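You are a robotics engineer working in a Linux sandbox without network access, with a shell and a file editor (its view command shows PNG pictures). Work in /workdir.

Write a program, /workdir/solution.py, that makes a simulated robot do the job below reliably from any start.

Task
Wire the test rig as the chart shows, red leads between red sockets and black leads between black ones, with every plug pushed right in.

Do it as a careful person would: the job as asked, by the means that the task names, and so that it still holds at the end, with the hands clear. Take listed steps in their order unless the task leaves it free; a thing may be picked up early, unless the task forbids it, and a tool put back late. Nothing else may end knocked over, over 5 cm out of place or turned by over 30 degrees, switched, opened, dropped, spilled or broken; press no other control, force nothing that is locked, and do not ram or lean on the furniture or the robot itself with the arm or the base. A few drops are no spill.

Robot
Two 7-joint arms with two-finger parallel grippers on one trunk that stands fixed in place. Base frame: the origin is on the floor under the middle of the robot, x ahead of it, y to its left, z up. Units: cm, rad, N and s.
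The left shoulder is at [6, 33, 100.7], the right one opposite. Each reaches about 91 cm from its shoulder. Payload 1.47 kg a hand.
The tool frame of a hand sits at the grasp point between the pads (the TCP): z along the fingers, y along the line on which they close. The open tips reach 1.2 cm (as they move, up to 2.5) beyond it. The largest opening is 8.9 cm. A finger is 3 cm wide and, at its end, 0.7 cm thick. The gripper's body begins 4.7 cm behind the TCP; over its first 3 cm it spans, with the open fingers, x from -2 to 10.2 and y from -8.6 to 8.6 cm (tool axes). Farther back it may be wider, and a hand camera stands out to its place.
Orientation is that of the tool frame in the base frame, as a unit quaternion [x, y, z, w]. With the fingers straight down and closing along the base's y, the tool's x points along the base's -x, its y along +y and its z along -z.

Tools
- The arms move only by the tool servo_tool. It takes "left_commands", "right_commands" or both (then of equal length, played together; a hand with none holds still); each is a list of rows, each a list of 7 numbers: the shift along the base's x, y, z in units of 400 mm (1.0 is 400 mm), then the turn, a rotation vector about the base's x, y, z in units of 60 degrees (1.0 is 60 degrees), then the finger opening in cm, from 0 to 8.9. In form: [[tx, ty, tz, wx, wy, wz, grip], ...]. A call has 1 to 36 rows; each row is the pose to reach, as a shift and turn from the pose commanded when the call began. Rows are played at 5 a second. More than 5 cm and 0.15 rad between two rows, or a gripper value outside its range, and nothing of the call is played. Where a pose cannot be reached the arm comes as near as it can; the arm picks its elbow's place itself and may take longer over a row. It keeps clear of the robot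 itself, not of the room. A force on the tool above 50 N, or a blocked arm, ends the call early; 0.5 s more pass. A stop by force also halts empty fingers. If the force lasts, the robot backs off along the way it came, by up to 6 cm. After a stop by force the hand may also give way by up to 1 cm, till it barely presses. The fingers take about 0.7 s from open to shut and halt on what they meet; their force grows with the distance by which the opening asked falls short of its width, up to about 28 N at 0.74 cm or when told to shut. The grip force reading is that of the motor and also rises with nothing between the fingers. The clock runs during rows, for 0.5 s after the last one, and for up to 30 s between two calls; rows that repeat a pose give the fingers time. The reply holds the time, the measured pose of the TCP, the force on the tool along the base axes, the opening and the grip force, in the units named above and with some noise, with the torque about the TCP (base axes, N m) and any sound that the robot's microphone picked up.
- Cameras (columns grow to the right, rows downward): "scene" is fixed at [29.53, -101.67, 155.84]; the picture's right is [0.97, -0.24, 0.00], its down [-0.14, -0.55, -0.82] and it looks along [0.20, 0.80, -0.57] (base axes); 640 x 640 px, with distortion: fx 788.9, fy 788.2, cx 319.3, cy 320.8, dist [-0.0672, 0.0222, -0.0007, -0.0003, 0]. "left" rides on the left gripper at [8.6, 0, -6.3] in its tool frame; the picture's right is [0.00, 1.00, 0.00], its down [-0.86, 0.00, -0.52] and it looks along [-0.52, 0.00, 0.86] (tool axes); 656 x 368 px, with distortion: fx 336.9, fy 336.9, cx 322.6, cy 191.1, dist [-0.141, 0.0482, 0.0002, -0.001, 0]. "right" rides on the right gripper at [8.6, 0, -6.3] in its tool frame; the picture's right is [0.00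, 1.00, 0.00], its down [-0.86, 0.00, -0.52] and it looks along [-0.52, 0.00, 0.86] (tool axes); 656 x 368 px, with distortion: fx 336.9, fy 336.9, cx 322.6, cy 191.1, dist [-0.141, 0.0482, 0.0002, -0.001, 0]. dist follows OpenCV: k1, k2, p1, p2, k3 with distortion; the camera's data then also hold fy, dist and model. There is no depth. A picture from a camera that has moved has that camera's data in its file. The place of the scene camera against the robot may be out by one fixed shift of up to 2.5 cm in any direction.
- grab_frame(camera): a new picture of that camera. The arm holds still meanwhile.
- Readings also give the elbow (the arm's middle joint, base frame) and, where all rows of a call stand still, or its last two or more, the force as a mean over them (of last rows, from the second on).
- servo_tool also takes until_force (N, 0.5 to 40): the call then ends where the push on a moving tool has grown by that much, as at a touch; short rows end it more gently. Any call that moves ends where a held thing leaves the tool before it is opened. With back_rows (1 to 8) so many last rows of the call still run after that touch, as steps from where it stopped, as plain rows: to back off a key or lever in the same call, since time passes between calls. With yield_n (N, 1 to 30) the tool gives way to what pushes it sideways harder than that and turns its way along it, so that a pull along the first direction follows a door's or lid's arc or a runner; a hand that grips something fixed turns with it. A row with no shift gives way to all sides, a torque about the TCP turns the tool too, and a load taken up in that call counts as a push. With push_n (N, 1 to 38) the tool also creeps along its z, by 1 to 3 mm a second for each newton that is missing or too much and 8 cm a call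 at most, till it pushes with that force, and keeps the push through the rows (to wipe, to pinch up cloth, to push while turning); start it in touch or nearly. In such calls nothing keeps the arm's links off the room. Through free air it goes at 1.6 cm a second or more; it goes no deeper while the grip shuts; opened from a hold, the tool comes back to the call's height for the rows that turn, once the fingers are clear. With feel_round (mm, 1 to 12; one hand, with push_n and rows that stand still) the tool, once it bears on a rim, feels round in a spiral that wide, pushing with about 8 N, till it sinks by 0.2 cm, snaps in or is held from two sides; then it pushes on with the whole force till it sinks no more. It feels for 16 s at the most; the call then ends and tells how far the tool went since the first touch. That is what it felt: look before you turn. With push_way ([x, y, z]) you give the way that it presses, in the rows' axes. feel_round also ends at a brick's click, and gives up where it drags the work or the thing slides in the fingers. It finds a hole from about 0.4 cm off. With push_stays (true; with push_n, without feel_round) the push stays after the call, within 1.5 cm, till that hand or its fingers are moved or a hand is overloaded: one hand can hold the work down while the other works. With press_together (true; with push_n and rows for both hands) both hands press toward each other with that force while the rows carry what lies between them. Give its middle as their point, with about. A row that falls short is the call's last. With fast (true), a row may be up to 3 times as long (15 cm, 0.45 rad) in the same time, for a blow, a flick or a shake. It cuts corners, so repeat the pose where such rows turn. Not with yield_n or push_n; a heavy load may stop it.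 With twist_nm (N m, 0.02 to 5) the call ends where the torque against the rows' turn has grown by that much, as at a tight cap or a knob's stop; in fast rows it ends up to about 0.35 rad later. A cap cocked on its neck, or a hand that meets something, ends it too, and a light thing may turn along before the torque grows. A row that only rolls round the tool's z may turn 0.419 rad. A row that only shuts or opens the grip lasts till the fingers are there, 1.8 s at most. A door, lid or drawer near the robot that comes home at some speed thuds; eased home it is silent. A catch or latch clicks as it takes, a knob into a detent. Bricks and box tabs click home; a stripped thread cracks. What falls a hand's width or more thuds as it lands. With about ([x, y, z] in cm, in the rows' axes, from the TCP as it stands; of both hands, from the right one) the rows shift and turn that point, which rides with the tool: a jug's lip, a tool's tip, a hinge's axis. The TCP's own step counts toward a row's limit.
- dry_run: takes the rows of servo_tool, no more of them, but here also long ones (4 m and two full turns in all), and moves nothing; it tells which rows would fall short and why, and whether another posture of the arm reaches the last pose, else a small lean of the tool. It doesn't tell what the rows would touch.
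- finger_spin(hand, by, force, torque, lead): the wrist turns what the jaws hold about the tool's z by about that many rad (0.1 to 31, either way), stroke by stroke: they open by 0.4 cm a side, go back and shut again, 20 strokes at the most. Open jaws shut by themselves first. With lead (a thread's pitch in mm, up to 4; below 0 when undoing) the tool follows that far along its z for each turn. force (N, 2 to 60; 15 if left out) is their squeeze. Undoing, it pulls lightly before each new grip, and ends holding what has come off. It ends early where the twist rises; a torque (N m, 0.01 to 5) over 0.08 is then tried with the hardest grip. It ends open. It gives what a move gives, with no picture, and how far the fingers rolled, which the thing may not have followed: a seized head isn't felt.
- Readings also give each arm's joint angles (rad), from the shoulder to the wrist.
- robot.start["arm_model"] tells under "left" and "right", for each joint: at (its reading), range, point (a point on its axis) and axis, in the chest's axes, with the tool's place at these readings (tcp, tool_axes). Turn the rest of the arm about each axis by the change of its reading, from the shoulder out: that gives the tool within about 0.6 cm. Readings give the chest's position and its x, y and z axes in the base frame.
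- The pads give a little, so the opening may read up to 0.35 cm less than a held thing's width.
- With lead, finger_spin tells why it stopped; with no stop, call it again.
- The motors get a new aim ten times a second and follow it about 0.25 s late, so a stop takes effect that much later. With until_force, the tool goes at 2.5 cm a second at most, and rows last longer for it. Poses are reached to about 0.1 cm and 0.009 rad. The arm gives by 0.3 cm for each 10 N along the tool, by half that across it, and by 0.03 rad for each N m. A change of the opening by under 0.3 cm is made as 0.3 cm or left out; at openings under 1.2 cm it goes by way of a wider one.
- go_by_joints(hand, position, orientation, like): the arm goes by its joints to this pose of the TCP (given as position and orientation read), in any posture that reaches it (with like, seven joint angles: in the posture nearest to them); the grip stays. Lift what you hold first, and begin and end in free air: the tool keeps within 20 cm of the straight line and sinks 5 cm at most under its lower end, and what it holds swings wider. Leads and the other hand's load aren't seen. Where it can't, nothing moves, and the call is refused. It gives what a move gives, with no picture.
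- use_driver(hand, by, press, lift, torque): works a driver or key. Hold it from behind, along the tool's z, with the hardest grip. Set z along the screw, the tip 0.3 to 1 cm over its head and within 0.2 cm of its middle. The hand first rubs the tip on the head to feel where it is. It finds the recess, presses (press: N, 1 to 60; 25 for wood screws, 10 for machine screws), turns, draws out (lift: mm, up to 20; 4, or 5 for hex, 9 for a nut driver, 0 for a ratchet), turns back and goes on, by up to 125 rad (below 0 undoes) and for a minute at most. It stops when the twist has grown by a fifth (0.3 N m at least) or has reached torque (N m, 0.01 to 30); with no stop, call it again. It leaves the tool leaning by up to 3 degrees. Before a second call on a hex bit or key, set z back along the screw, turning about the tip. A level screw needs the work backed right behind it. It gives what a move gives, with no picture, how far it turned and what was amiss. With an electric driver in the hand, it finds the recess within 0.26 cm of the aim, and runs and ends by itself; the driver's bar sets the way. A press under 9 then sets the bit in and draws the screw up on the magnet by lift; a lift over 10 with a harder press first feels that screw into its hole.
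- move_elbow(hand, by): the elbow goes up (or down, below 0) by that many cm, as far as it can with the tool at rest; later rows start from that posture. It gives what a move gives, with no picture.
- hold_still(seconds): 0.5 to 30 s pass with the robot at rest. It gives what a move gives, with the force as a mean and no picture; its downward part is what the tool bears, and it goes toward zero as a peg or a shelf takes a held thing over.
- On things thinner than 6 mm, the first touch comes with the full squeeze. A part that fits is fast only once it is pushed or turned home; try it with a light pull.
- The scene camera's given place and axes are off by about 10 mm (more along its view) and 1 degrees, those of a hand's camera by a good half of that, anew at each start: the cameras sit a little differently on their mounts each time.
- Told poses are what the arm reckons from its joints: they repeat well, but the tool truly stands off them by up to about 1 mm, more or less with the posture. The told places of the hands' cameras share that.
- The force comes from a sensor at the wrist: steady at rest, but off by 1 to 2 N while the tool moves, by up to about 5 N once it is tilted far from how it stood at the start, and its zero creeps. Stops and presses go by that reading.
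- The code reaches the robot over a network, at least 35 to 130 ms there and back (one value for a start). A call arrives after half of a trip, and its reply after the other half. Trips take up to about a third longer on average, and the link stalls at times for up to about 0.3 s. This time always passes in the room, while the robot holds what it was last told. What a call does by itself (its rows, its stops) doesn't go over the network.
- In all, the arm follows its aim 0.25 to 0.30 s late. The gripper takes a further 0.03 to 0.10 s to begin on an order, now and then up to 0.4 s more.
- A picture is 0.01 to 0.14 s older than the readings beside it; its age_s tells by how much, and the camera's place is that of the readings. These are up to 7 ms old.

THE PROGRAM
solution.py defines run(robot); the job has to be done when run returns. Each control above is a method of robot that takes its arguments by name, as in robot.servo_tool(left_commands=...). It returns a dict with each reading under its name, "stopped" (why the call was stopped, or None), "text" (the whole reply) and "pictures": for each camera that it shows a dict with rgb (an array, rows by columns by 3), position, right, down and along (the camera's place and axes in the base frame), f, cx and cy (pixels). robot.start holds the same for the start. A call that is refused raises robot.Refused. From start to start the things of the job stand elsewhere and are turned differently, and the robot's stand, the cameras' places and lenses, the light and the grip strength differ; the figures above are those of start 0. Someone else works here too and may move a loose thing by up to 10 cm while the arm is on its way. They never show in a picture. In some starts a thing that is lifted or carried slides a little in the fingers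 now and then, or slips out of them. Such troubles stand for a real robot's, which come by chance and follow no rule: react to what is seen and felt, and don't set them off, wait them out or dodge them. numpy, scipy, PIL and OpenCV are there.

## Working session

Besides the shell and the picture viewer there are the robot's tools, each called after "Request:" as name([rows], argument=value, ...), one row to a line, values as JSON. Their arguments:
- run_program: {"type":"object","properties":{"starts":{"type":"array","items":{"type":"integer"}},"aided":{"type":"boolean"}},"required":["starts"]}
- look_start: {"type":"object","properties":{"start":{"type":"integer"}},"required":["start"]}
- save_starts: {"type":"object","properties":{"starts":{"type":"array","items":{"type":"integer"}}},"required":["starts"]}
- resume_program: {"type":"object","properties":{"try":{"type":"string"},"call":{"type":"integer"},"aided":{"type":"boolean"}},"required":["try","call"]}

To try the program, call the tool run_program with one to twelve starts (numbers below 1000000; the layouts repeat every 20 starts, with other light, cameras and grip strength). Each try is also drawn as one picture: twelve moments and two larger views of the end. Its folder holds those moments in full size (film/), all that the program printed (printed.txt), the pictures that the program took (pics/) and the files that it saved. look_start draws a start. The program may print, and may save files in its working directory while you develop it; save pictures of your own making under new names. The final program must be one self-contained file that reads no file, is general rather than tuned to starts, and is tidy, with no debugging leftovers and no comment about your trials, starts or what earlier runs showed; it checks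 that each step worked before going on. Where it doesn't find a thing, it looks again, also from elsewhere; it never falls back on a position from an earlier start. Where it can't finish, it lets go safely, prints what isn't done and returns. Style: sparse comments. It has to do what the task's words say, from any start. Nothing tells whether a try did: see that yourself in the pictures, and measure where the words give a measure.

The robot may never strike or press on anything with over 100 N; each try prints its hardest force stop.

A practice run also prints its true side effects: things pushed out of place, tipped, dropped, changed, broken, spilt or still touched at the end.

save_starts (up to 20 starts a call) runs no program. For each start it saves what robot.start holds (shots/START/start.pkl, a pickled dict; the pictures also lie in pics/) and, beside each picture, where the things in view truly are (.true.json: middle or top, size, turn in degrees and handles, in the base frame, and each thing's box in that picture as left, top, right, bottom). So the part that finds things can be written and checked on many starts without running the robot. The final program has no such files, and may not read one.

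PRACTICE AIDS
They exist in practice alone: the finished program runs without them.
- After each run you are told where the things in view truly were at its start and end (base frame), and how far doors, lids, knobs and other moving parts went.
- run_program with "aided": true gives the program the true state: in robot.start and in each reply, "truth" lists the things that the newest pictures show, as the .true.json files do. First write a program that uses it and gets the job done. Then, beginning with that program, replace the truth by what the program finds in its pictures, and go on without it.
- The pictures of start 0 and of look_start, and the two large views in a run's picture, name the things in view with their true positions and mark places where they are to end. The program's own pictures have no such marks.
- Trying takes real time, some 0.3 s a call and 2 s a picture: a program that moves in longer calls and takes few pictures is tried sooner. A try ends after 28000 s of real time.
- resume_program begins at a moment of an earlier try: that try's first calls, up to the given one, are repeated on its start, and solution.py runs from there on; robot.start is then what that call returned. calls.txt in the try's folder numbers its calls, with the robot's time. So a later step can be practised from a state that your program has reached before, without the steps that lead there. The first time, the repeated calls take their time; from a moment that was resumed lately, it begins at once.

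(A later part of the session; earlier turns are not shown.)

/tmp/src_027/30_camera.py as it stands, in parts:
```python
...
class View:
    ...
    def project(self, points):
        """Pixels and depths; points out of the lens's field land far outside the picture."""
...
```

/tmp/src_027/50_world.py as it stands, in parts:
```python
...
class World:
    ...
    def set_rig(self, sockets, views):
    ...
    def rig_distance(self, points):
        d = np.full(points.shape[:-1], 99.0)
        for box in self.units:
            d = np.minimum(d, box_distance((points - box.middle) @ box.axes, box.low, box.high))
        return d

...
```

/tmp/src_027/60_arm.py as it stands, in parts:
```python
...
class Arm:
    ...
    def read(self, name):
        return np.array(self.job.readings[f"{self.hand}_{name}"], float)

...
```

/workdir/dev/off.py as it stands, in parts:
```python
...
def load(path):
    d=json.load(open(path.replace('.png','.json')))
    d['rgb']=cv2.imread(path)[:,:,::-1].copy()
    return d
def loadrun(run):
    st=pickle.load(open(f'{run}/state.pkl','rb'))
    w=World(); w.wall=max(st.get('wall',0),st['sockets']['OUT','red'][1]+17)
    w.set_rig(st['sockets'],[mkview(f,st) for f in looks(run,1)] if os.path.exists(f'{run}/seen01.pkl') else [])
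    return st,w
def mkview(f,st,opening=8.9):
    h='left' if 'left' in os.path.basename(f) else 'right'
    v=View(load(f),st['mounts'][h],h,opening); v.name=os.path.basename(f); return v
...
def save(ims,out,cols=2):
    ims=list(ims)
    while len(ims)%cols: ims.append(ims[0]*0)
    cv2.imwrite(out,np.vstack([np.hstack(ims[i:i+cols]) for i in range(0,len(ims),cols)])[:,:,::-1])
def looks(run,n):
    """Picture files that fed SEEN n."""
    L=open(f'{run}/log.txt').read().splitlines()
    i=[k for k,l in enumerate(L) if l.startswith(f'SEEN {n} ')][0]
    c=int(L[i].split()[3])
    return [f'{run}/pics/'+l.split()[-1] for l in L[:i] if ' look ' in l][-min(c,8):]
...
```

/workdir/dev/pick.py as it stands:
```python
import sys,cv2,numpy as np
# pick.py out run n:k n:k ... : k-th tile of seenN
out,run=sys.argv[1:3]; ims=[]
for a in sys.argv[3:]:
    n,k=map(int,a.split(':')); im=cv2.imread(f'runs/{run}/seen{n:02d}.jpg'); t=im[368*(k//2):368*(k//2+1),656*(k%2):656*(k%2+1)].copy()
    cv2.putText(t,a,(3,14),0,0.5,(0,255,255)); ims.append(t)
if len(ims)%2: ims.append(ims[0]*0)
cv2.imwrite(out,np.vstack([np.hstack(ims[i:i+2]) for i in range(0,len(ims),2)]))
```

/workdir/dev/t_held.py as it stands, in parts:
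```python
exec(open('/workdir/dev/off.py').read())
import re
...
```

```bash
cd /workdir && python3 dev/pick.py v/a.png 027_start136 16:2 17:2 17:1 22:2 23:2 27:2; awk '/^  #660 /,/^  #692 /' runs/027_start136/log.txt | cut -c1-200 | grep -v go_by
```

```text
  #660 look left 715_left.png
SEEN 22 views 4 bench 74.08
      0 IN b[61.22 18.83 81.21][-0. -0. -1.]0.90 mate 1 1.6 cord 55 gap 1.4 
      1  b[52.68 48.4  74.66][-0.37  0.93 -0.01]0.89 mate 0 1.6 cord 52 gap 4.3 
   option 0.00 OUT b[52.68 48.4  74.66][-0.37  0.93 -0.01]0.89 left cost 11.40 grasp 6.58 barrel retreat [-0.17 -0.06  0.98
PLAN OUT b[52.68 48.4  74.66][-0.37  0.93 -0.01]0.89 left cost 11.40 grasp 6.58 barrel retreat [-0.17 -0.06  0.98] axis [-1.   -0.    0.09] centre [-0.5   0.    2.48] open 1.9
  #661 servo left n1  t1452.4 real2406 p[42.23, 31.04, 101.43] F[0.5, 0.3, 0.2] w1.84 q[-0.67 -0.89  0.84  2.55  0.18  0.93  1.33]   
  #664 look left 719_left.png
  #665 servo left n3 {'until_force': 4} t1460.6 real2411 p[51.94, 47.43, 80.45] F[0.5, 0.2, 0.0] w1.84 q[ 0.22  0.25 -0.48  2.35  0.03  0.4  -1.45]   
  #666 look left 721_left.png
NEAR b[52.68 48.4  74.66][-0.37  0.93 -0.01]0.89 -> b[52.72 48.16 74.99][-0.38  0.93  0.01]0.66
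  #667 servo left n8 {'until_force': 3} t1464.1 real2413 p[52.69, 47.45, 76.95] F[0.5, 0.3, 0.0] w1.84 q[ 0.17  0.36 -0.42  2.33  0.09  0.31 -1.47]  stopped in row 8 (left hand): the force on the tool
TOUCH True [-0.18  0.15  1.  ]
  #668 servo left n1  t1464.9 real2414 p[52.57, 47.5, 76.94] F[0.4, 0.2, 0.1] w1.84 q[ 0.17  0.36 -0.42  2.33  0.09  0.31 -1.48]   
  #669 servo left n1  t1465.9 real2414 p[52.57, 47.49, 77.04] F[0.4, 0.1, -0.1] w1.24 q[ 0.17  0.36 -0.43  2.33  0.09  0.31 -1.47]   
WAY 4.66 1.01 6
  #670 dry ok
  #671 servo left n2 {'until_force': 5.0} t1467.9 real2417 p[52.24, 47.06, 79.1] F[2.0, -2.7, -1.4] w1.24 q[ 0.2   0.29 -0.46  2.35  0.04  0.36 -1.44]  stopped in row 2 (left hand): the force on the t
  #672 servo left n4 {'until_force': 5.0} t1469.3 real2419 p[52.51, 47.56, 77.53] F[1.6, -2.5, -0.4] w1.24 q[ 0.16  0.34 -0.43  2.34  0.08  0.32 -1.47]   
  #673 dry ok
LAY [43.6  36.98 78.08]
  #674 servo left n2 {'until_force': 6} t1471.0 real2421 p[52.29, 47.28, 78.86] F[2.9, -4.3, -1.8] w1.24 q[ 0.19  0.3  -0.45  2.35  0.05  0.35 -1.45]   
  #675 servo left n9 {'until_force': 6} t1476.6 real2432 p[45.01, 38.69, 79.15] F[3.9, -0.4, -1.2] w1.24 q[ 0.36  0.11 -0.47  2.51 -0.08  0.55 -1.1 ]  stopped in row 9 (left hand): the force on the to
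  #676 servo left n4 {'until_force': 6} t1478.0 real2435 p[46.07, 40.37, 79.01] F[0.5, 0.3, -0.3] w1.24 q[ 0.34  0.14 -0.48  2.48 -0.08  0.52 -1.15]   
  #677 servo left n7 {'until_force': 6} t1481.9 real2441 p[50.71, 45.54, 81.21] F[1.9, -2.1, -1.5] w1.24 q[ 0.24  0.19 -0.48  2.39 -0.06  0.45 -1.33]  stopped in row 7 (left hand): the force on the to
  #678 servo left n4 {'until_force': 6} t1483.3 real2443 p[49.36, 44.38, 80.78] F[0.4, 0.5, -0.1] w1.24 q[ 0.27  0.16 -0.49  2.42 -0.09  0.46 -1.27]   
  #679 dry ok
LAY [49.1  24.98 78.08]
  #680 servo left n6 {'until_force': 6} t1485.2 real2446 p[49.48, 44.14, 82.22] F[2.9, -2.7, -2.6] w1.24 q[ 0.28  0.12 -0.49  2.42 -0.12  0.51 -1.25]  stopped in row 2 (left hand): the force on the to
  #681 servo left n3 {'until_force': 6} t1486.4 real2449 p[49.26, 44.58, 80.8] F[0.6, 0.1, -0.4] w1.24 q[ 0.26  0.16 -0.49  2.43 -0.09  0.46 -1.27]   
  #682 servo left n6 {'until_force': 6} t1487.9 real2452 p[49.54, 44.63, 81.8] F[2.2, -1.9, -2.0] w1.24 q[ 0.26  0.14 -0.49  2.42 -0.1   0.49 -1.27]  stopped in row 2 (left hand): the force on the too
  #683 servo left n3 {'until_force': 6} t1489.1 real2454 p[49.23, 44.87, 80.75] F[0.6, -0.3, -0.6] w1.24 q[ 0.25  0.16 -0.48  2.43 -0.09  0.45 -1.28]   
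  #684 dry ok
LAY [49.1  24.98 78.08]
  #685 servo left n6 {'until_force': 6} t1490.9 real2457 p[49.27, 44.63, 81.9] F[2.8, -2.7, -2.3] w1.24 q[ 0.26  0.13 -0.49  2.43 -0.11  0.48 -1.26]  stopped in row 2 (left hand): the force on the too
  #686 servo left n3 {'until_force': 6} t1492.1 real2459 p[49.14, 45.1, 80.77] F[1.6, -1.3, -1.1] w1.24 q[ 0.24  0.16 -0.48  2.43 -0.09  0.46 -1.28]   
  #687 servo left n16 {'until_force': 3} t1496.1 real2465 p[49.12, 45.09, 77.04] F[0.3, 0.7, 0.2] w1.24 q[ 0.2   0.27 -0.43  2.43 -0.01  0.35 -1.32]  stopped in row 16 (left hand): the force on the to
  #688 servo left n1  t1497.1 real2467 p[49.12, 45.08, 77.04] F[0.4, 0.2, 0.0] w1.92 q[ 0.2   0.27 -0.43  2.43 -0.01  0.35 -1.32]   
  #689 servo left n2 {'until_force': 5} t1499.7 real2469 p[48.87, 44.65, 82.09] F[0.4, 0.2, -0.2] w1.92 q[ 0.25  0.11 -0.48  2.43 -0.13  0.5  -1.24]   
OUT-IN, black: a plug could not be carried to its socket (stopped in row 2 (left hand): the force on the tool changed by as much as was asked; the commanded pose now lies on the row's line, as far alo
  #690 servo left n1 {'until_force': 5.0} t1500.6 real2470 p[48.84, 44.65, 82.04] F[0.5, 0.0, -0.4] w1.92 q[ 0.25  0.11 -0.48  2.43 -0.13  0.5  -1.24]   
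  #691 servo left n8 {'until_force': 5.0} t1505.8 real2472 p[48.91, 44.64, 93.5] F[0.6, 0.2, -0.3] w1.92 q[ 0.25 -0.14 -0.45  2.3  -0.24  0.86 -1.18]   
  #692 servo left n1  t1507.2 real2473 p[48.9, 44.64, 93.48] F[0.6, 0.1, -0.2] w8.88 q[ 0.25 -0.14 -0.46  2.31 -0.24  0.86 -1.18]   
```

View /workdir/v/a.png

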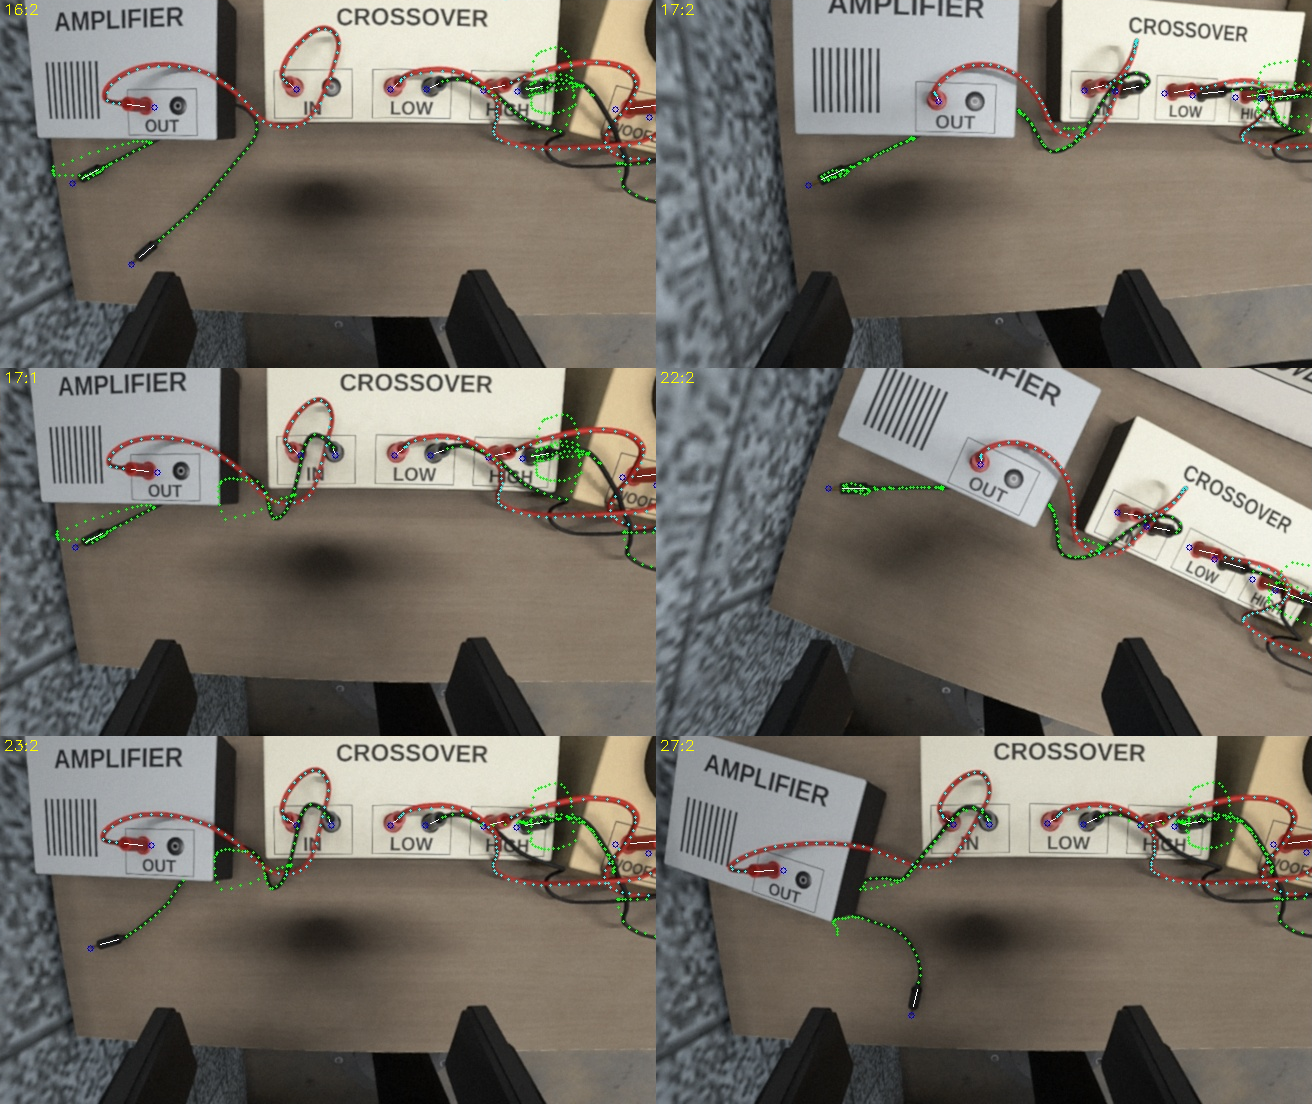

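```bash
cd /workdir && python3 dev/pick.py v/a.png 027_start136 1:5 1:6 13:2 14:2 15:2 15:1; grep -n TRACK runs/027_start136/log.txt | head; awk '/^  #509 /,/^  #529 /' runs/027_start136/log.txt | cut -c1-170 | grep -v -e go_by -e option
```

```text
80:TRACK OUT 0.23 0.00 [  0.15 -11.7    0.  ] 0.102 
136:TRACK OUT 0.19 0.00 [  0.45 -11.7    0.  ] 0.084 
313:TRACK OUT 0.23 0.00 [  1.05 -11.55   0.  ] 0.030 
369:TRACK OUT 0.16 0.00 [ 12.   -10.05   0.  ] 0.198 
370:TRACK WOOFER 0.78 0.62 [-0.3  0.3  0. ] -0.024 MOVED
427:TRACK WOOFER 0.71 0.45 [-0.3   0.45  0.  ] -0.036 MOVED
478:TRACK WOOFER 0.70 -0.01 [-2.1   1.95  0.  ] -0.162 MOVED
1057:TRACK OUT 0.88 0.68 [-0.3  0.3  0. ] -0.024 MOVED
1122:TRACK OUT 0.88 -0.01 [-3.75  2.1   0.  ] -0.258 MOVED
1529:TRACK OUT 0.11 0.01 [12.  -4.2  0. ] 0.228 
  #509 look left 559_left.png
ARCH red OUT [('IN', 0.34)] OK
SEEN 15 views 4 bench 74.08
      0  b[52.62 48.28 74.61][-0.37  0.93 -0.  ]0.89 mate 1 3.2 cord 55 gap 4.4 
      1  b[48.75 46.66 74.63][-0.38  0.93 -0.  ]0.89 mate 0 3.2 cord 55 gap 8.2 
SHIFT b[48.75 46.66 74.63][-0.38  0.93 -0.  ]0.89 left cost 1.10 grasp 0.89 ends retreat [-0.22 -0.09  0.97] axis [0. 1. 0.] centre [ 0.   -0.    2.82] open 4.2
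  #510 servo left n1  t1139.3 real2074 p[40.47, 15.43, 100.68] F[0.7, -0.1, 0.4] w4.2 q[ 0.53 -0.39  0.29  2.45 -0.72  1.11  1.99]   
  #513 look left 563_left.png
  #514 servo left n3 {'until_force': 4} t1146.9 real2080 p[47.38, 46.08, 80.79] F[0.6, 0.0, 0.0] w4.2 q[-1.97 -0.54  1.76  2.49  1.08  0.54  2.46]   
  #515 look left 565_left.png
NEAR b[48.75 46.66 74.63][-0.38  0.93 -0.  ]0.89 -> b[48.64 46.78 74.65][-0.32  0.95 -0.03]0.78
  #516 servo left n9 {'until_force': 3} t1150.5 real2084 p[47.97, 46.62, 77.13] F[0.4, 0.3, 1.1] w4.24 q[-2.19 -0.58  2.    2.44  1.23  0.48  2.31]  stopped in row 9 (lef
TOUCH True [-0.34  0.45  1.  ]
  #517 servo left n1  t1151.4 real2086 p[47.94, 46.51, 77.21] F[0.4, -0.1, 0.0] w4.2 q[-2.18 -0.58  1.99  2.45  1.23  0.48  2.31]   
  #518 servo left n1  t1152.6 real2087 p[47.97, 46.51, 77.32] F[0.2, -0.1, 2.7] w2.84 q[-2.18 -0.57  1.99  2.45  1.22  0.48  2.31]   
  #519 dry ok
LAY [43.2  41.65 78.4 ]
  #520 servo left n1 {'until_force': 6} t1154.2 real2090 p[47.6, 46.47, 78.63] F[0.3, 0.0, 0.0] w2.84 q[-2.11 -0.55  1.91  2.47  1.16  0.49  2.36]   
  #521 servo left n5 {'until_force': 6} t1157.4 real2096 p[43.16, 41.61, 78.84] F[0.6, 0.2, -0.4] w2.84 q[-1.88 -0.62  1.7   2.5   0.94  0.8   2.76]   
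  #522 servo left n1 {'until_force': 6} t1158.2 real2097 p[43.19, 41.64, 78.4] F[0.3, 0.2, -0.2] w2.84 q[-1.9  -0.62  1.73  2.5   0.95  0.79  2.76]   
  #523 servo left n6 {'until_force': 3} t1160.0 real2099 p[43.25, 41.67, 77.44] F[0.1, -0.1, 0.5] w2.84 q[-1.94 -0.62  1.78  2.5   0.97  0.76  2.75]  stopped in row 6 (le
  #524 servo left n1  t1161.0 real2100 p[43.25, 41.67, 77.44] F[0.5, -0.1, -0.2] w4.2 q[-1.94 -0.62  1.78  2.5   0.97  0.76  2.75]   
  #525 servo left n2 {'until_force': 5} t1163.6 real2102 p[43.21, 41.62, 82.5] F[0.3, -0.1, -0.2] w4.2 q[-1.75 -0.63  1.52  2.48  0.84  0.9   2.82]   
  #526 servo left n1 {'until_force': 5.0} t1164.5 real2103 p[43.21, 41.6, 82.48] F[0.5, 0.0, -0.2] w4.2 q[-1.75 -0.63  1.53  2.48  0.84  0.9   2.82]   
  #527 servo left n8 {'until_force': 5.0} t1169.4 real2105 p[43.25, 41.7, 93.27] F[0.5, 0.2, -0.1] w4.2 q[-1.55 -0.71  1.15  2.36  0.68  1.21  2.88]   
  #528 servo left n1  t1170.6 real2106 p[43.25, 41.69, 93.25] F[0.5, -0.1, 0.0] w8.88 q[-1.55 -0.71  1.15  2.36  0.68  1.21  2.88]   
```

View /workdir/v/a.png

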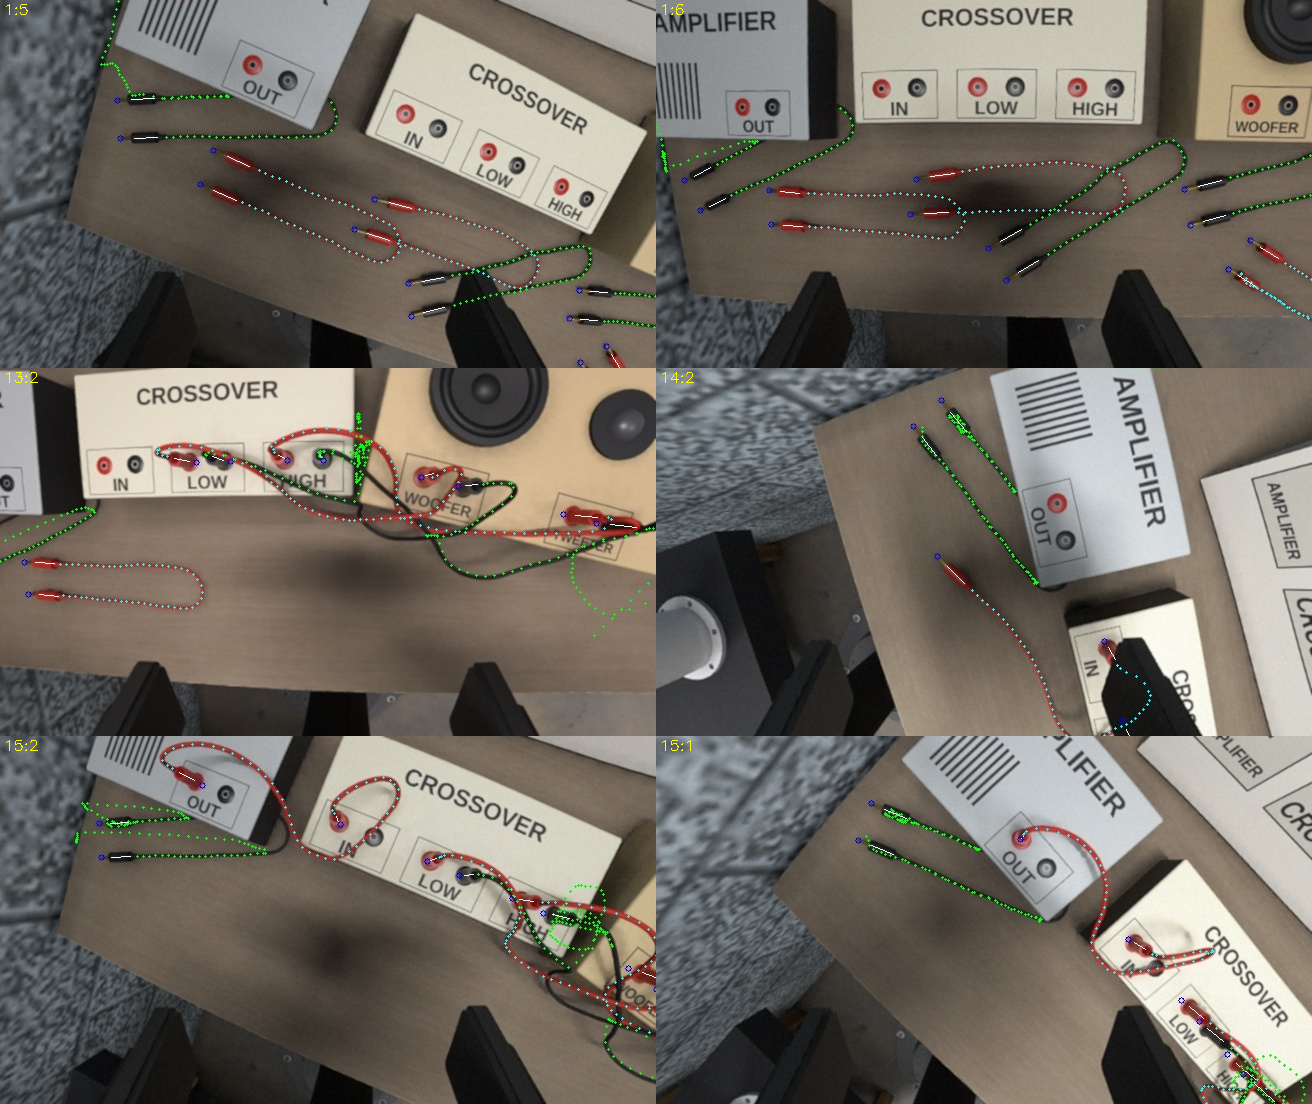

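```bash
cd /workdir && export OMP_NUM_THREADS=1 OPENBLAS_NUM_THREADS=1 && cat > /tmp/z.py <<'E'
exec(open('/workdir/dev/off.py').read())
run='runs/'+sys.argv[1]; st=pickle.load(open(f'{run}/state.pkl','rb')); pt=np.array(eval(sys.argv[2]),float); ims=[]
for a in sys.argv[3:]:
    f=looks(run,int(a.split(':')[0]))[int(a.split(':')[1])] if ':' in a else glob.glob(f'{run}/pics/{a}_*.png')[0]
    v=mkview(f,st); u,w=v.project(pt)[0]
    M=np.array([[3.,0,165-3*u],[0,3.,140-3*w]])
    im=cv2.warpAffine(np.clip(255*(v.rgb/255.)**0.7,0,255).astype(np.uint8),M,(330,280),flags=cv2.INTER_CUBIC); cv2.putText(im,a,(3,12),0,0.45,(255,255,0)); ims.append(im)
save(ims,'v/a.png',4)
E
python3 /tmp/z.py 027_start136 '[55,33,74.3]' 16:0 16:3 24:0 24:3 27:0 27:3 29:0 29:3 33:0 33:3 33:1 33:2; ls runs/027_start136/film | head -20
```

```text
00_0s.png
01_77s.png
02_122s.png
03_228s.png
04_372s.png
05_566s.png
06_782s.png
07_1103s.png
08_1362s.png
09_1678s.png
10_1960s.png
11_2214s.png
```

View /workdir/v/a.png

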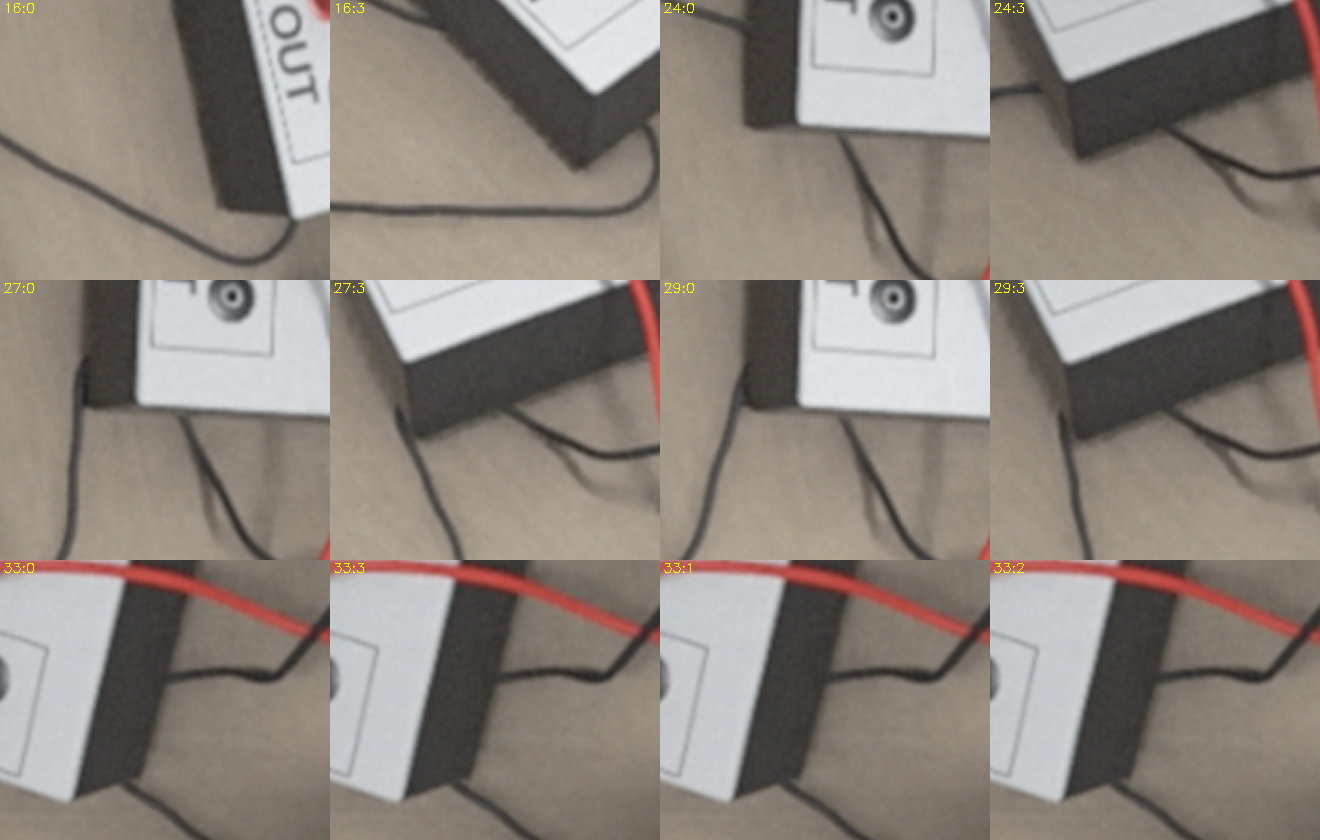

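```bash
cd /workdir && python3 - <<'E'
import json,glob
seen=set()
for f in sorted(glob.glob('shots/*/pics/*.true.json'))+sorted(glob.glob('shots/*/*.true.json')):
    d=json.load(open(f)); T=d if isinstance(d,list) else d.get('things',d.get('truth',d))
    for t in T:
        if t['name'] not in seen:
            seen.add(t['name']); print(f,json.dumps(t)[:330])
E
ls shots/16 shots/16/pics; python3 - <<'E'
import cv2
a=cv2.imread('/workdir/runs/027_start136/film/00_0s.png'); print(a.shape)
E
```

```text
shots/0/pics/000_left.true.json {"name": "red test lead", "centre": [47.8, 17.0, 74.3], "corners": [[43.5, 9.5, 74.2], [46.4, 8.9, 74.2], [51.0, 27.2, 74.6], [47.4, 25.3, 74.6]], "top_z": 74.6, "box": [149, 49, 345, 142]}
shots/0/pics/000_left.true.json {"name": "red banana plug", "centre": [46.3, 27.7, 74.6], "size": [1.3, 1.3, 5.5], "yaw": -156.0, "tilt": 90, "foot_top_z": [74.0, 75.3], "box": [324, 73, 381, 101]}
shots/0/pics/000_left.true.json {"name": "black test lead", "centre": [63.4, 18.3, 74.3], "corners": [[57.2, 26.4, 74.6], [65.9, 9.9, 74.2], [68.6, 11.6, 74.2], [61.1, 28.1, 74.6]], "top_z": 74.6, "box": [202, 186, 349, 257]}
shots/0/pics/000_left.true.json {"name": "black banana plug", "centre": [56.2, 28.8, 74.6], "size": [1.3, 1.3, 5.5], "yaw": -157.0, "tilt": 90, "foot_top_z": [74.0, 75.3], "box": [335, 168, 383, 189]}
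shots/16:
pics
start.pkl

shots/16/pics:
000_left.json
000_left.png
000_left.true.json
000_right.json
000_right.png
000_right.true.json
000_scene.json
000_scene.png
000_scene.true.json
(400, 640, 3)
```

View /workdir/runs/027_start136/film/00_0s.png

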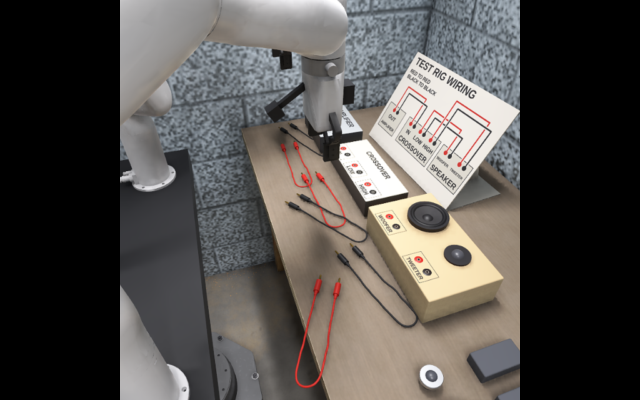

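```bash
cd /workdir && export OMP_NUM_THREADS=1 OPENBLAS_NUM_THREADS=1 && cat > /tmp/u.py <<'E'
exec(open('/workdir/dev/off.py').read())
runs={int(r.split('start')[-1])%20:r for r in sorted(glob.glob('runs/02[67]_start*'))}
tiles=[]
for k in range(20):
    run=runs[k]; st=pickle.load(open(f'{run}/state.pkl','rb')); w=World(); w.set_rig(st['sockets'],[])
    T=json.load(open(f'shots/{k}/pics/000_scene.true.json')); T=T if isinstance(T,list) else T['things']
    out=[]
    for t in T:
        if 'lead' in t['name']:
            c=np.array(t['corners']); c[:,2]=w.bench+2
            line=np.concatenate([np.linspace(a,b,20) for a,b in zip(c,np.roll(c,-1,0))])
            d=w.rig_distance(line)
            if d.min()<0.1: out.append(f"{t['name'].split()[0]} {d.min():.1f} at {line[d.argmin()][:2].round(0)}")
    print(k,run[5:],out)
E
python3 /tmp/u.py; python3 dev/pick.py v/a.png 027_start136 1:1 6:2 7:2 8:2 9:2 10:2
```

```text
0 027_start120 ['black -1.1 at [69. 12.]']
1 027_start101 []
2 026_start102 ['black -0.1 at [ 61. -37.]']
3 027_start123 []
4 027_start124 []
5 026_start105 []
6 027_start126 []
7 026_start107 []
8 027_start108 []
9 026_start109 []
10 027_start130 []
11 027_start131 []
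12 027_start132 []
13 026_start113 []
14 027_start114 []
15 027_start115 []
16 027_start136 ['black -1.9 at [59. 32.]', 'black -0.1 at [ 57. -32.]']
17 026_start117 []
18 026_start118 []
19 026_start119 []
```

View /workdir/v/a.png

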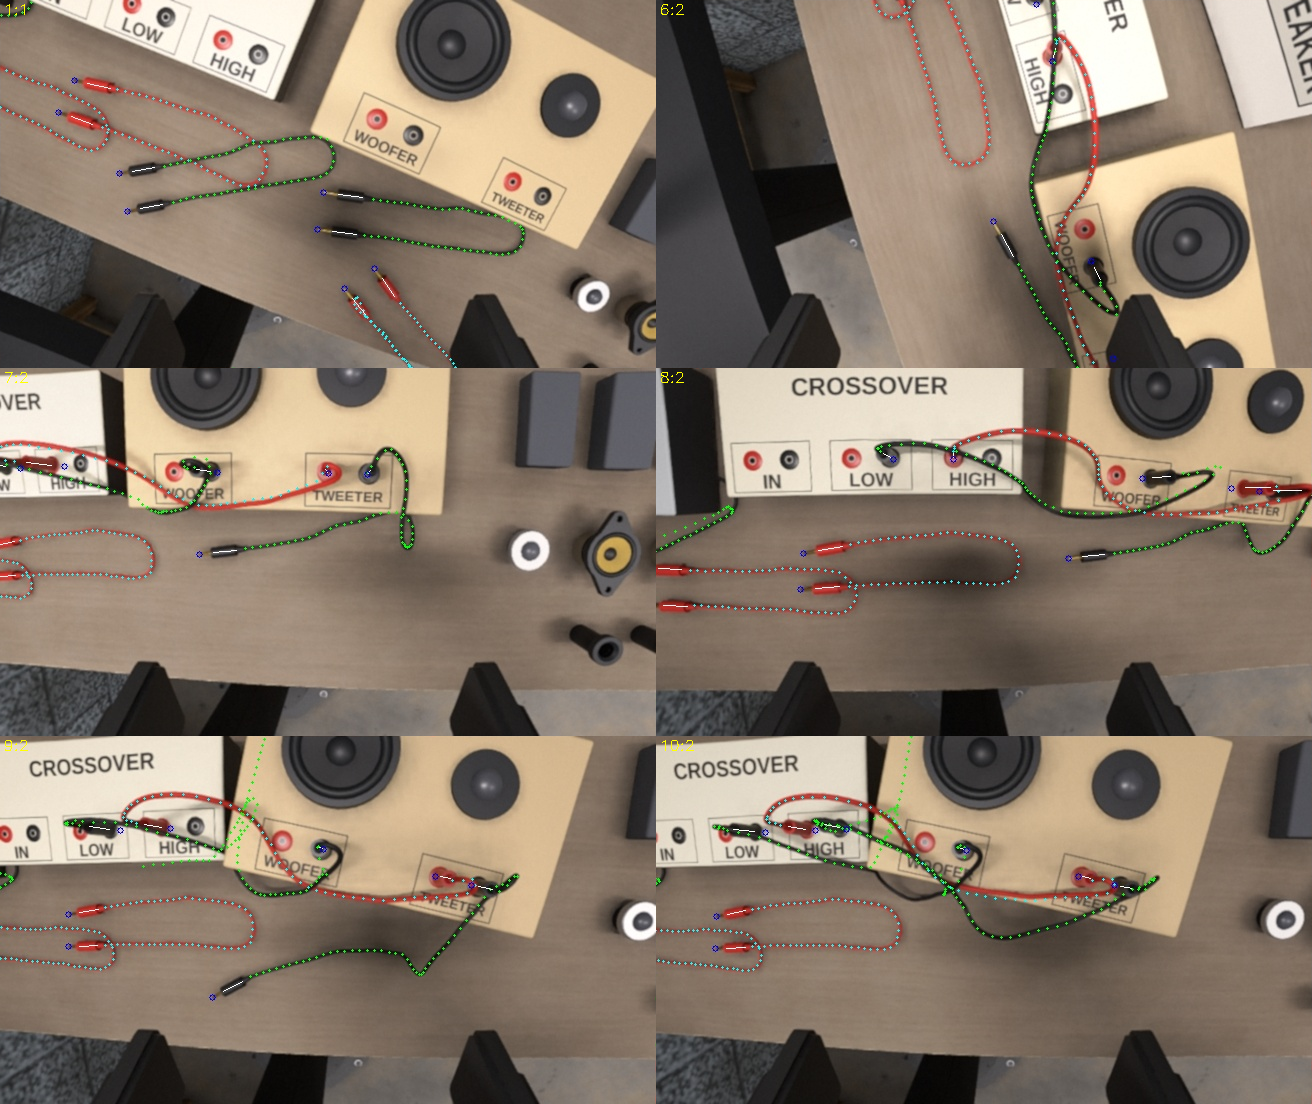

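```bash
cd /workdir && python3 - <<'E'
import pickle,glob
for r in sorted(glob.glob('runs/02[67]_start*')):
    S=pickle.load(open(r+'/state.pkl','rb'))['sockets']
    print(r[-3:],'%.2f %.2f %.2f'%(S['OUT','red'][2]-80.3,S['IN','red'][2]-79.8,S['WOOFER','red'][2]-81.8),end=' | ')
E
echo; awk '/^  #19[6-9] /,/^  #224 /' runs/027_start136/log.txt | cut -c1-135 | grep -v -e go_by -e option -e dry| head -24;  awk '/^  #27[8-9] /,/^  #298 /' runs/027_start136/log.txt | cut -c1-135 | grep -v -e go_by -e option -e dry | head -24
```

```text
101 -0.15 0.10 0.09 | 102 -0.07 -0.02 0.03 | 105 0.05 -0.00 -0.07 | 107 0.03 0.04 -0.07 | 108 -0.01 0.03 -0.03 | 109 -0.03 0.01 -0.02 | 113 0.14 0.12 0.19 | 114 0.20 0.18 0.16 | 115 0.22 0.17 0.02 | 117 0.11 0.03 0.19 | 118 0.08 0.08 0.11 | 119 0.16 0.10 0.12 | 101 0.01 0.11 0.07 | 108 -0.07 0.03 0.04 | 114 0.05 0.02 0.05 | 115 0.08 0.15 0.06 | 120 0.08 0.24 0.01 | 123 0.09 0.08 0.12 | 124 0.08 0.06 0.07 | 126 0.07 0.12 0.05 | 130 0.08 0.07 0.10 | 131 0.10 0.07 0.06 | 132 -0.01 0.00 -0.01 | 136 0.13 0.01 0.09 | 
  #196 look right 229_right.png
  #197 servo right n3 {'until_force': 4} t459.2 real987 p[52.07, -12.51, 80.93] F[0.7, 0.1, -1.1] w4.24 q[ 0.8   0.92 -0.74  1.36 -2.48
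  #198 look right 232_right.png
NEAR b[ 52.06 -12.37  74.71][-0.25  0.97  0.02]0.90 -> b[ 52.09 -12.35  74.82][-0.23  0.97  0.03]0.81
  #199 servo right n9 {'until_force': 3} t462.7 real990 p[52.15, -12.31, 77.24] F[0.7, -0.1, -0.3] w4.24 q[ 0.81  0.98 -0.72  1.37 -2.4
TOUCH True [-0.31  0.45  1.  ]
  #200 servo right n1  t463.5 real991 p[52.16, -12.31, 77.32] F[0.9, 0.0, -1.0] w4.24 q[ 0.81  0.98 -0.73  1.37 -2.46 -1.05 -0.27]   
  #201 servo right n1  t464.5 real992 p[52.2, -12.37, 77.41] F[1.6, -1.3, 1.4] w2.8 q[ 0.81  0.98 -0.73  1.37 -2.46 -1.05 -0.27]   
LAY [ 48.75 -12.39  78.41]
  #203 servo right n1 {'until_force': 6} t466.0 real994 p[52.15, -12.4, 78.78] F[1.5, -1.4, -1.4] w2.8 q[ 0.82  0.96 -0.74  1.37 -2.47 
  #204 servo right n3 {'until_force': 6} t467.8 real997 p[50.32, -12.82, 78.7] F[2.0, -2.4, -1.1] w2.8 q[ 0.89  0.91 -0.78  1.49 -2.46 
  #205 servo right n4 {'until_force': 6} t469.3 real999 p[52.07, -12.32, 78.84] F[1.4, -0.1, -0.7] w2.8 q[ 0.81  0.96 -0.74  1.36 -2.47
  #206 servo right n3 {'until_force': 6} t471.6 real1002 p[52.25, -12.89, 82.03] F[1.6, -2.3, -2.0] w2.8 q[ 0.83  0.92 -0.77  1.35 -2.5
  #207 servo right n4 {'until_force': 6} t473.0 real1004 p[52.14, -12.47, 80.23] F[1.5, -1.8, -1.1] w2.8 q[ 0.82  0.94 -0.75  1.36 -2.4
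LAY [ 48.75 -12.48  78.41]
  #209 servo right n6 {'until_force': 6} t475.3 real1008 p[52.29, -12.96, 82.58] F[1.9, -2.5, -2.1] w2.8 q[ 0.83  0.91 -0.78  1.34 -2.5
  #210 servo right n4 {'until_force': 6} t476.7 real1010 p[52.12, -12.45, 80.74] F[1.4, -2.1, -1.3] w2.8 q[ 0.82  0.93 -0.75  1.35 -2.4
  #211 servo right n6 {'until_force': 6} t478.6 real1013 p[52.27, -12.99, 82.87] F[1.6, -2.1, -2.1] w2.8 q[ 0.82  0.91 -0.78  1.34 -2.5
  #212 servo right n4 {'until_force': 6} t480.0 real1015 p[52.1, -12.47, 81.26] F[1.8, -2.6, -1.0] w2.8 q[ 0.82  0.93 -0.76  1.35 -2.48
LAY [ 48.75 -12.48  78.41]
  #214 servo right n6 {'until_force': 6} t482.2 real1018 p[52.21, -12.99, 83.45] F[1.9, -2.2, -2.2] w2.8 q[ 0.82  0.9  -0.78  1.33 -2.5
  #215 servo right n4 {'until_force': 6} t483.8 real1021 p[52.09, -12.49, 81.68] F[0.8, -0.3, -1.2] w2.8 q[ 0.82  0.92 -0.76  1.35 -2.4
  #216 servo right n19 {'until_force': 3} t488.3 real1027 p[52.07, -12.49, 77.44] F[0.8, 0.5, 0.2] w2.8 q[ 0.81  0.98 -0.73  1.37 -2.45
  #217 servo right n1  t489.3 real1028 p[52.06, -12.49, 77.44] F[0.9, 0.2, -0.4] w4.2 q[ 0.81  0.98 -0.73  1.38 -2.45 -1.05 -0.28]   
  #278 look right 317_right.png
NEAR b[ 51.34 -11.34  74.65][-0.1   0.99  0.02]0.91 -> b[ 51.33 -11.28  74.81][-0.07  1.   -0.01]0.80
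  #279 servo right n9 {'until_force': 3} t603.4 real1175 p[51.38, -11.22, 77.23] F[0.7, 0.6, -0.2] w4.2 q[ 0.82  0.97 -0.7   1.38 -2.48
TOUCH True [-0.32  0.45  1.  ]
  #280 servo right n1  t604.2 real1175 p[51.35, -11.23, 77.35] F[0.5, 0.5, -1.3] w4.2 q[ 0.82  0.96 -0.7   1.38 -2.48 -1.04 -0.09]   
  #281 servo right n1  t605.7 real1176 p[51.41, -11.27, 77.44] F[-0.2, -0.2, 2.5] w2.8 q[ 0.82  0.97 -0.7   1.37 -2.48 -1.05 -0.08]   
LAY [43.21 -0.02 78.44]
  #283 servo right n1 {'until_force': 6} t607.3 real1180 p[51.37, -11.27, 78.82] F[1.0, -0.6, -1.7] w2.8 q[ 0.83  0.94 -0.72  1.37 -2.4
  #284 servo right n10 {'until_force': 6} t608.6 real1182 p[51.13, -11.09, 78.75] F[1.5, -2.7, -1.4] w2.8 q[ 0.84  0.95 -0.72  1.38 -2.
  #285 servo right n1 {'until_force': 6} t609.4 real1183 p[51.36, -11.18, 78.88] F[0.9, -1.3, -1.4] w2.8 q[ 0.83  0.94 -0.71  1.37 -2.4
  #286 servo right n3 {'until_force': 6} t611.4 real1185 p[51.56, -11.66, 82.3] F[2.2, -6.0, -3.6] w2.8 q[ 0.84  0.9  -0.75  1.35 -2.52
LAY [43.21 -0.02 78.44]
  #288 servo right n5 {'until_force': 6} t615.0 real1195 p[51.42, -11.52, 88.9] F[0.4, -6.3, -7.0] w2.8 q[ 0.85  0.84 -0.79  1.27 -2.56
  #289 servo right n10 {'until_force': 6} t621.3 real1206 p[43.24, 0.31, 89.41] F[0.6, 0.8, -1.2] w2.8 q[ 1.16  0.83 -0.82  1.29 -2.54 
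  #290 servo right n8 {'until_force': 6} t626.3 real1213 p[43.12, -0.08, 78.37] F[0.8, 1.0, -0.8] w2.8 q[ 1.14  0.93 -0.74  1.43 -2.46 
  #291 servo right n6 {'until_force': 3} t628.1 real1216 p[43.19, -0.07, 77.47] F[1.1, 0.7, -0.7] w2.8 q[ 1.14  0.95 -0.74  1.43 -2.46 
  #292 servo right n1  t629.1 real1217 p[43.19, -0.07, 77.46] F[1.1, 0.7, -1.2] w4.16 q[ 1.14  0.95 -0.74  1.43 -2.46 -1.02  0.25]   
  #293 servo right n2 {'until_force': 5} t631.7 real1218 p[43.13, -0.03, 82.47] F[0.8, 0.7, -0.9] w4.16 q[ 1.16  0.88 -0.78  1.41 -2.5 
  #294 servo right n1 {'until_force': 5.0} t632.6 real1219 p[43.14, -0.04, 82.45] F[0.9, 0.4, -1.1] w4.16 q[ 1.16  0.88 -0.78  1.41 -2.
  #295 servo right n8 {'until_force': 5.0} t637.5 real1221 p[43.1, -0.01, 93.34] F[0.9, 0.6, -0.9] w4.2 q[ 1.17  0.79 -0.86  1.24 -2.56
  #296 servo right n1  t638.7 real1221 p[43.11, -0.01, 93.36] F[1.1, 0.7, -1.0] w8.88 q[ 1.17  0.79 -0.86  1.24 -2.56 -1.35  0.35]   
  #297 servo right n15  t642.3 real1223 p[42.67, 0.17, 101.54] F[0.9, 0.4, -1.4] w8.88 q[ 1.92  0.26 -1.51  1.9  -2.41 -0.76  1.83]   
  #298 look right 338_right.png
```

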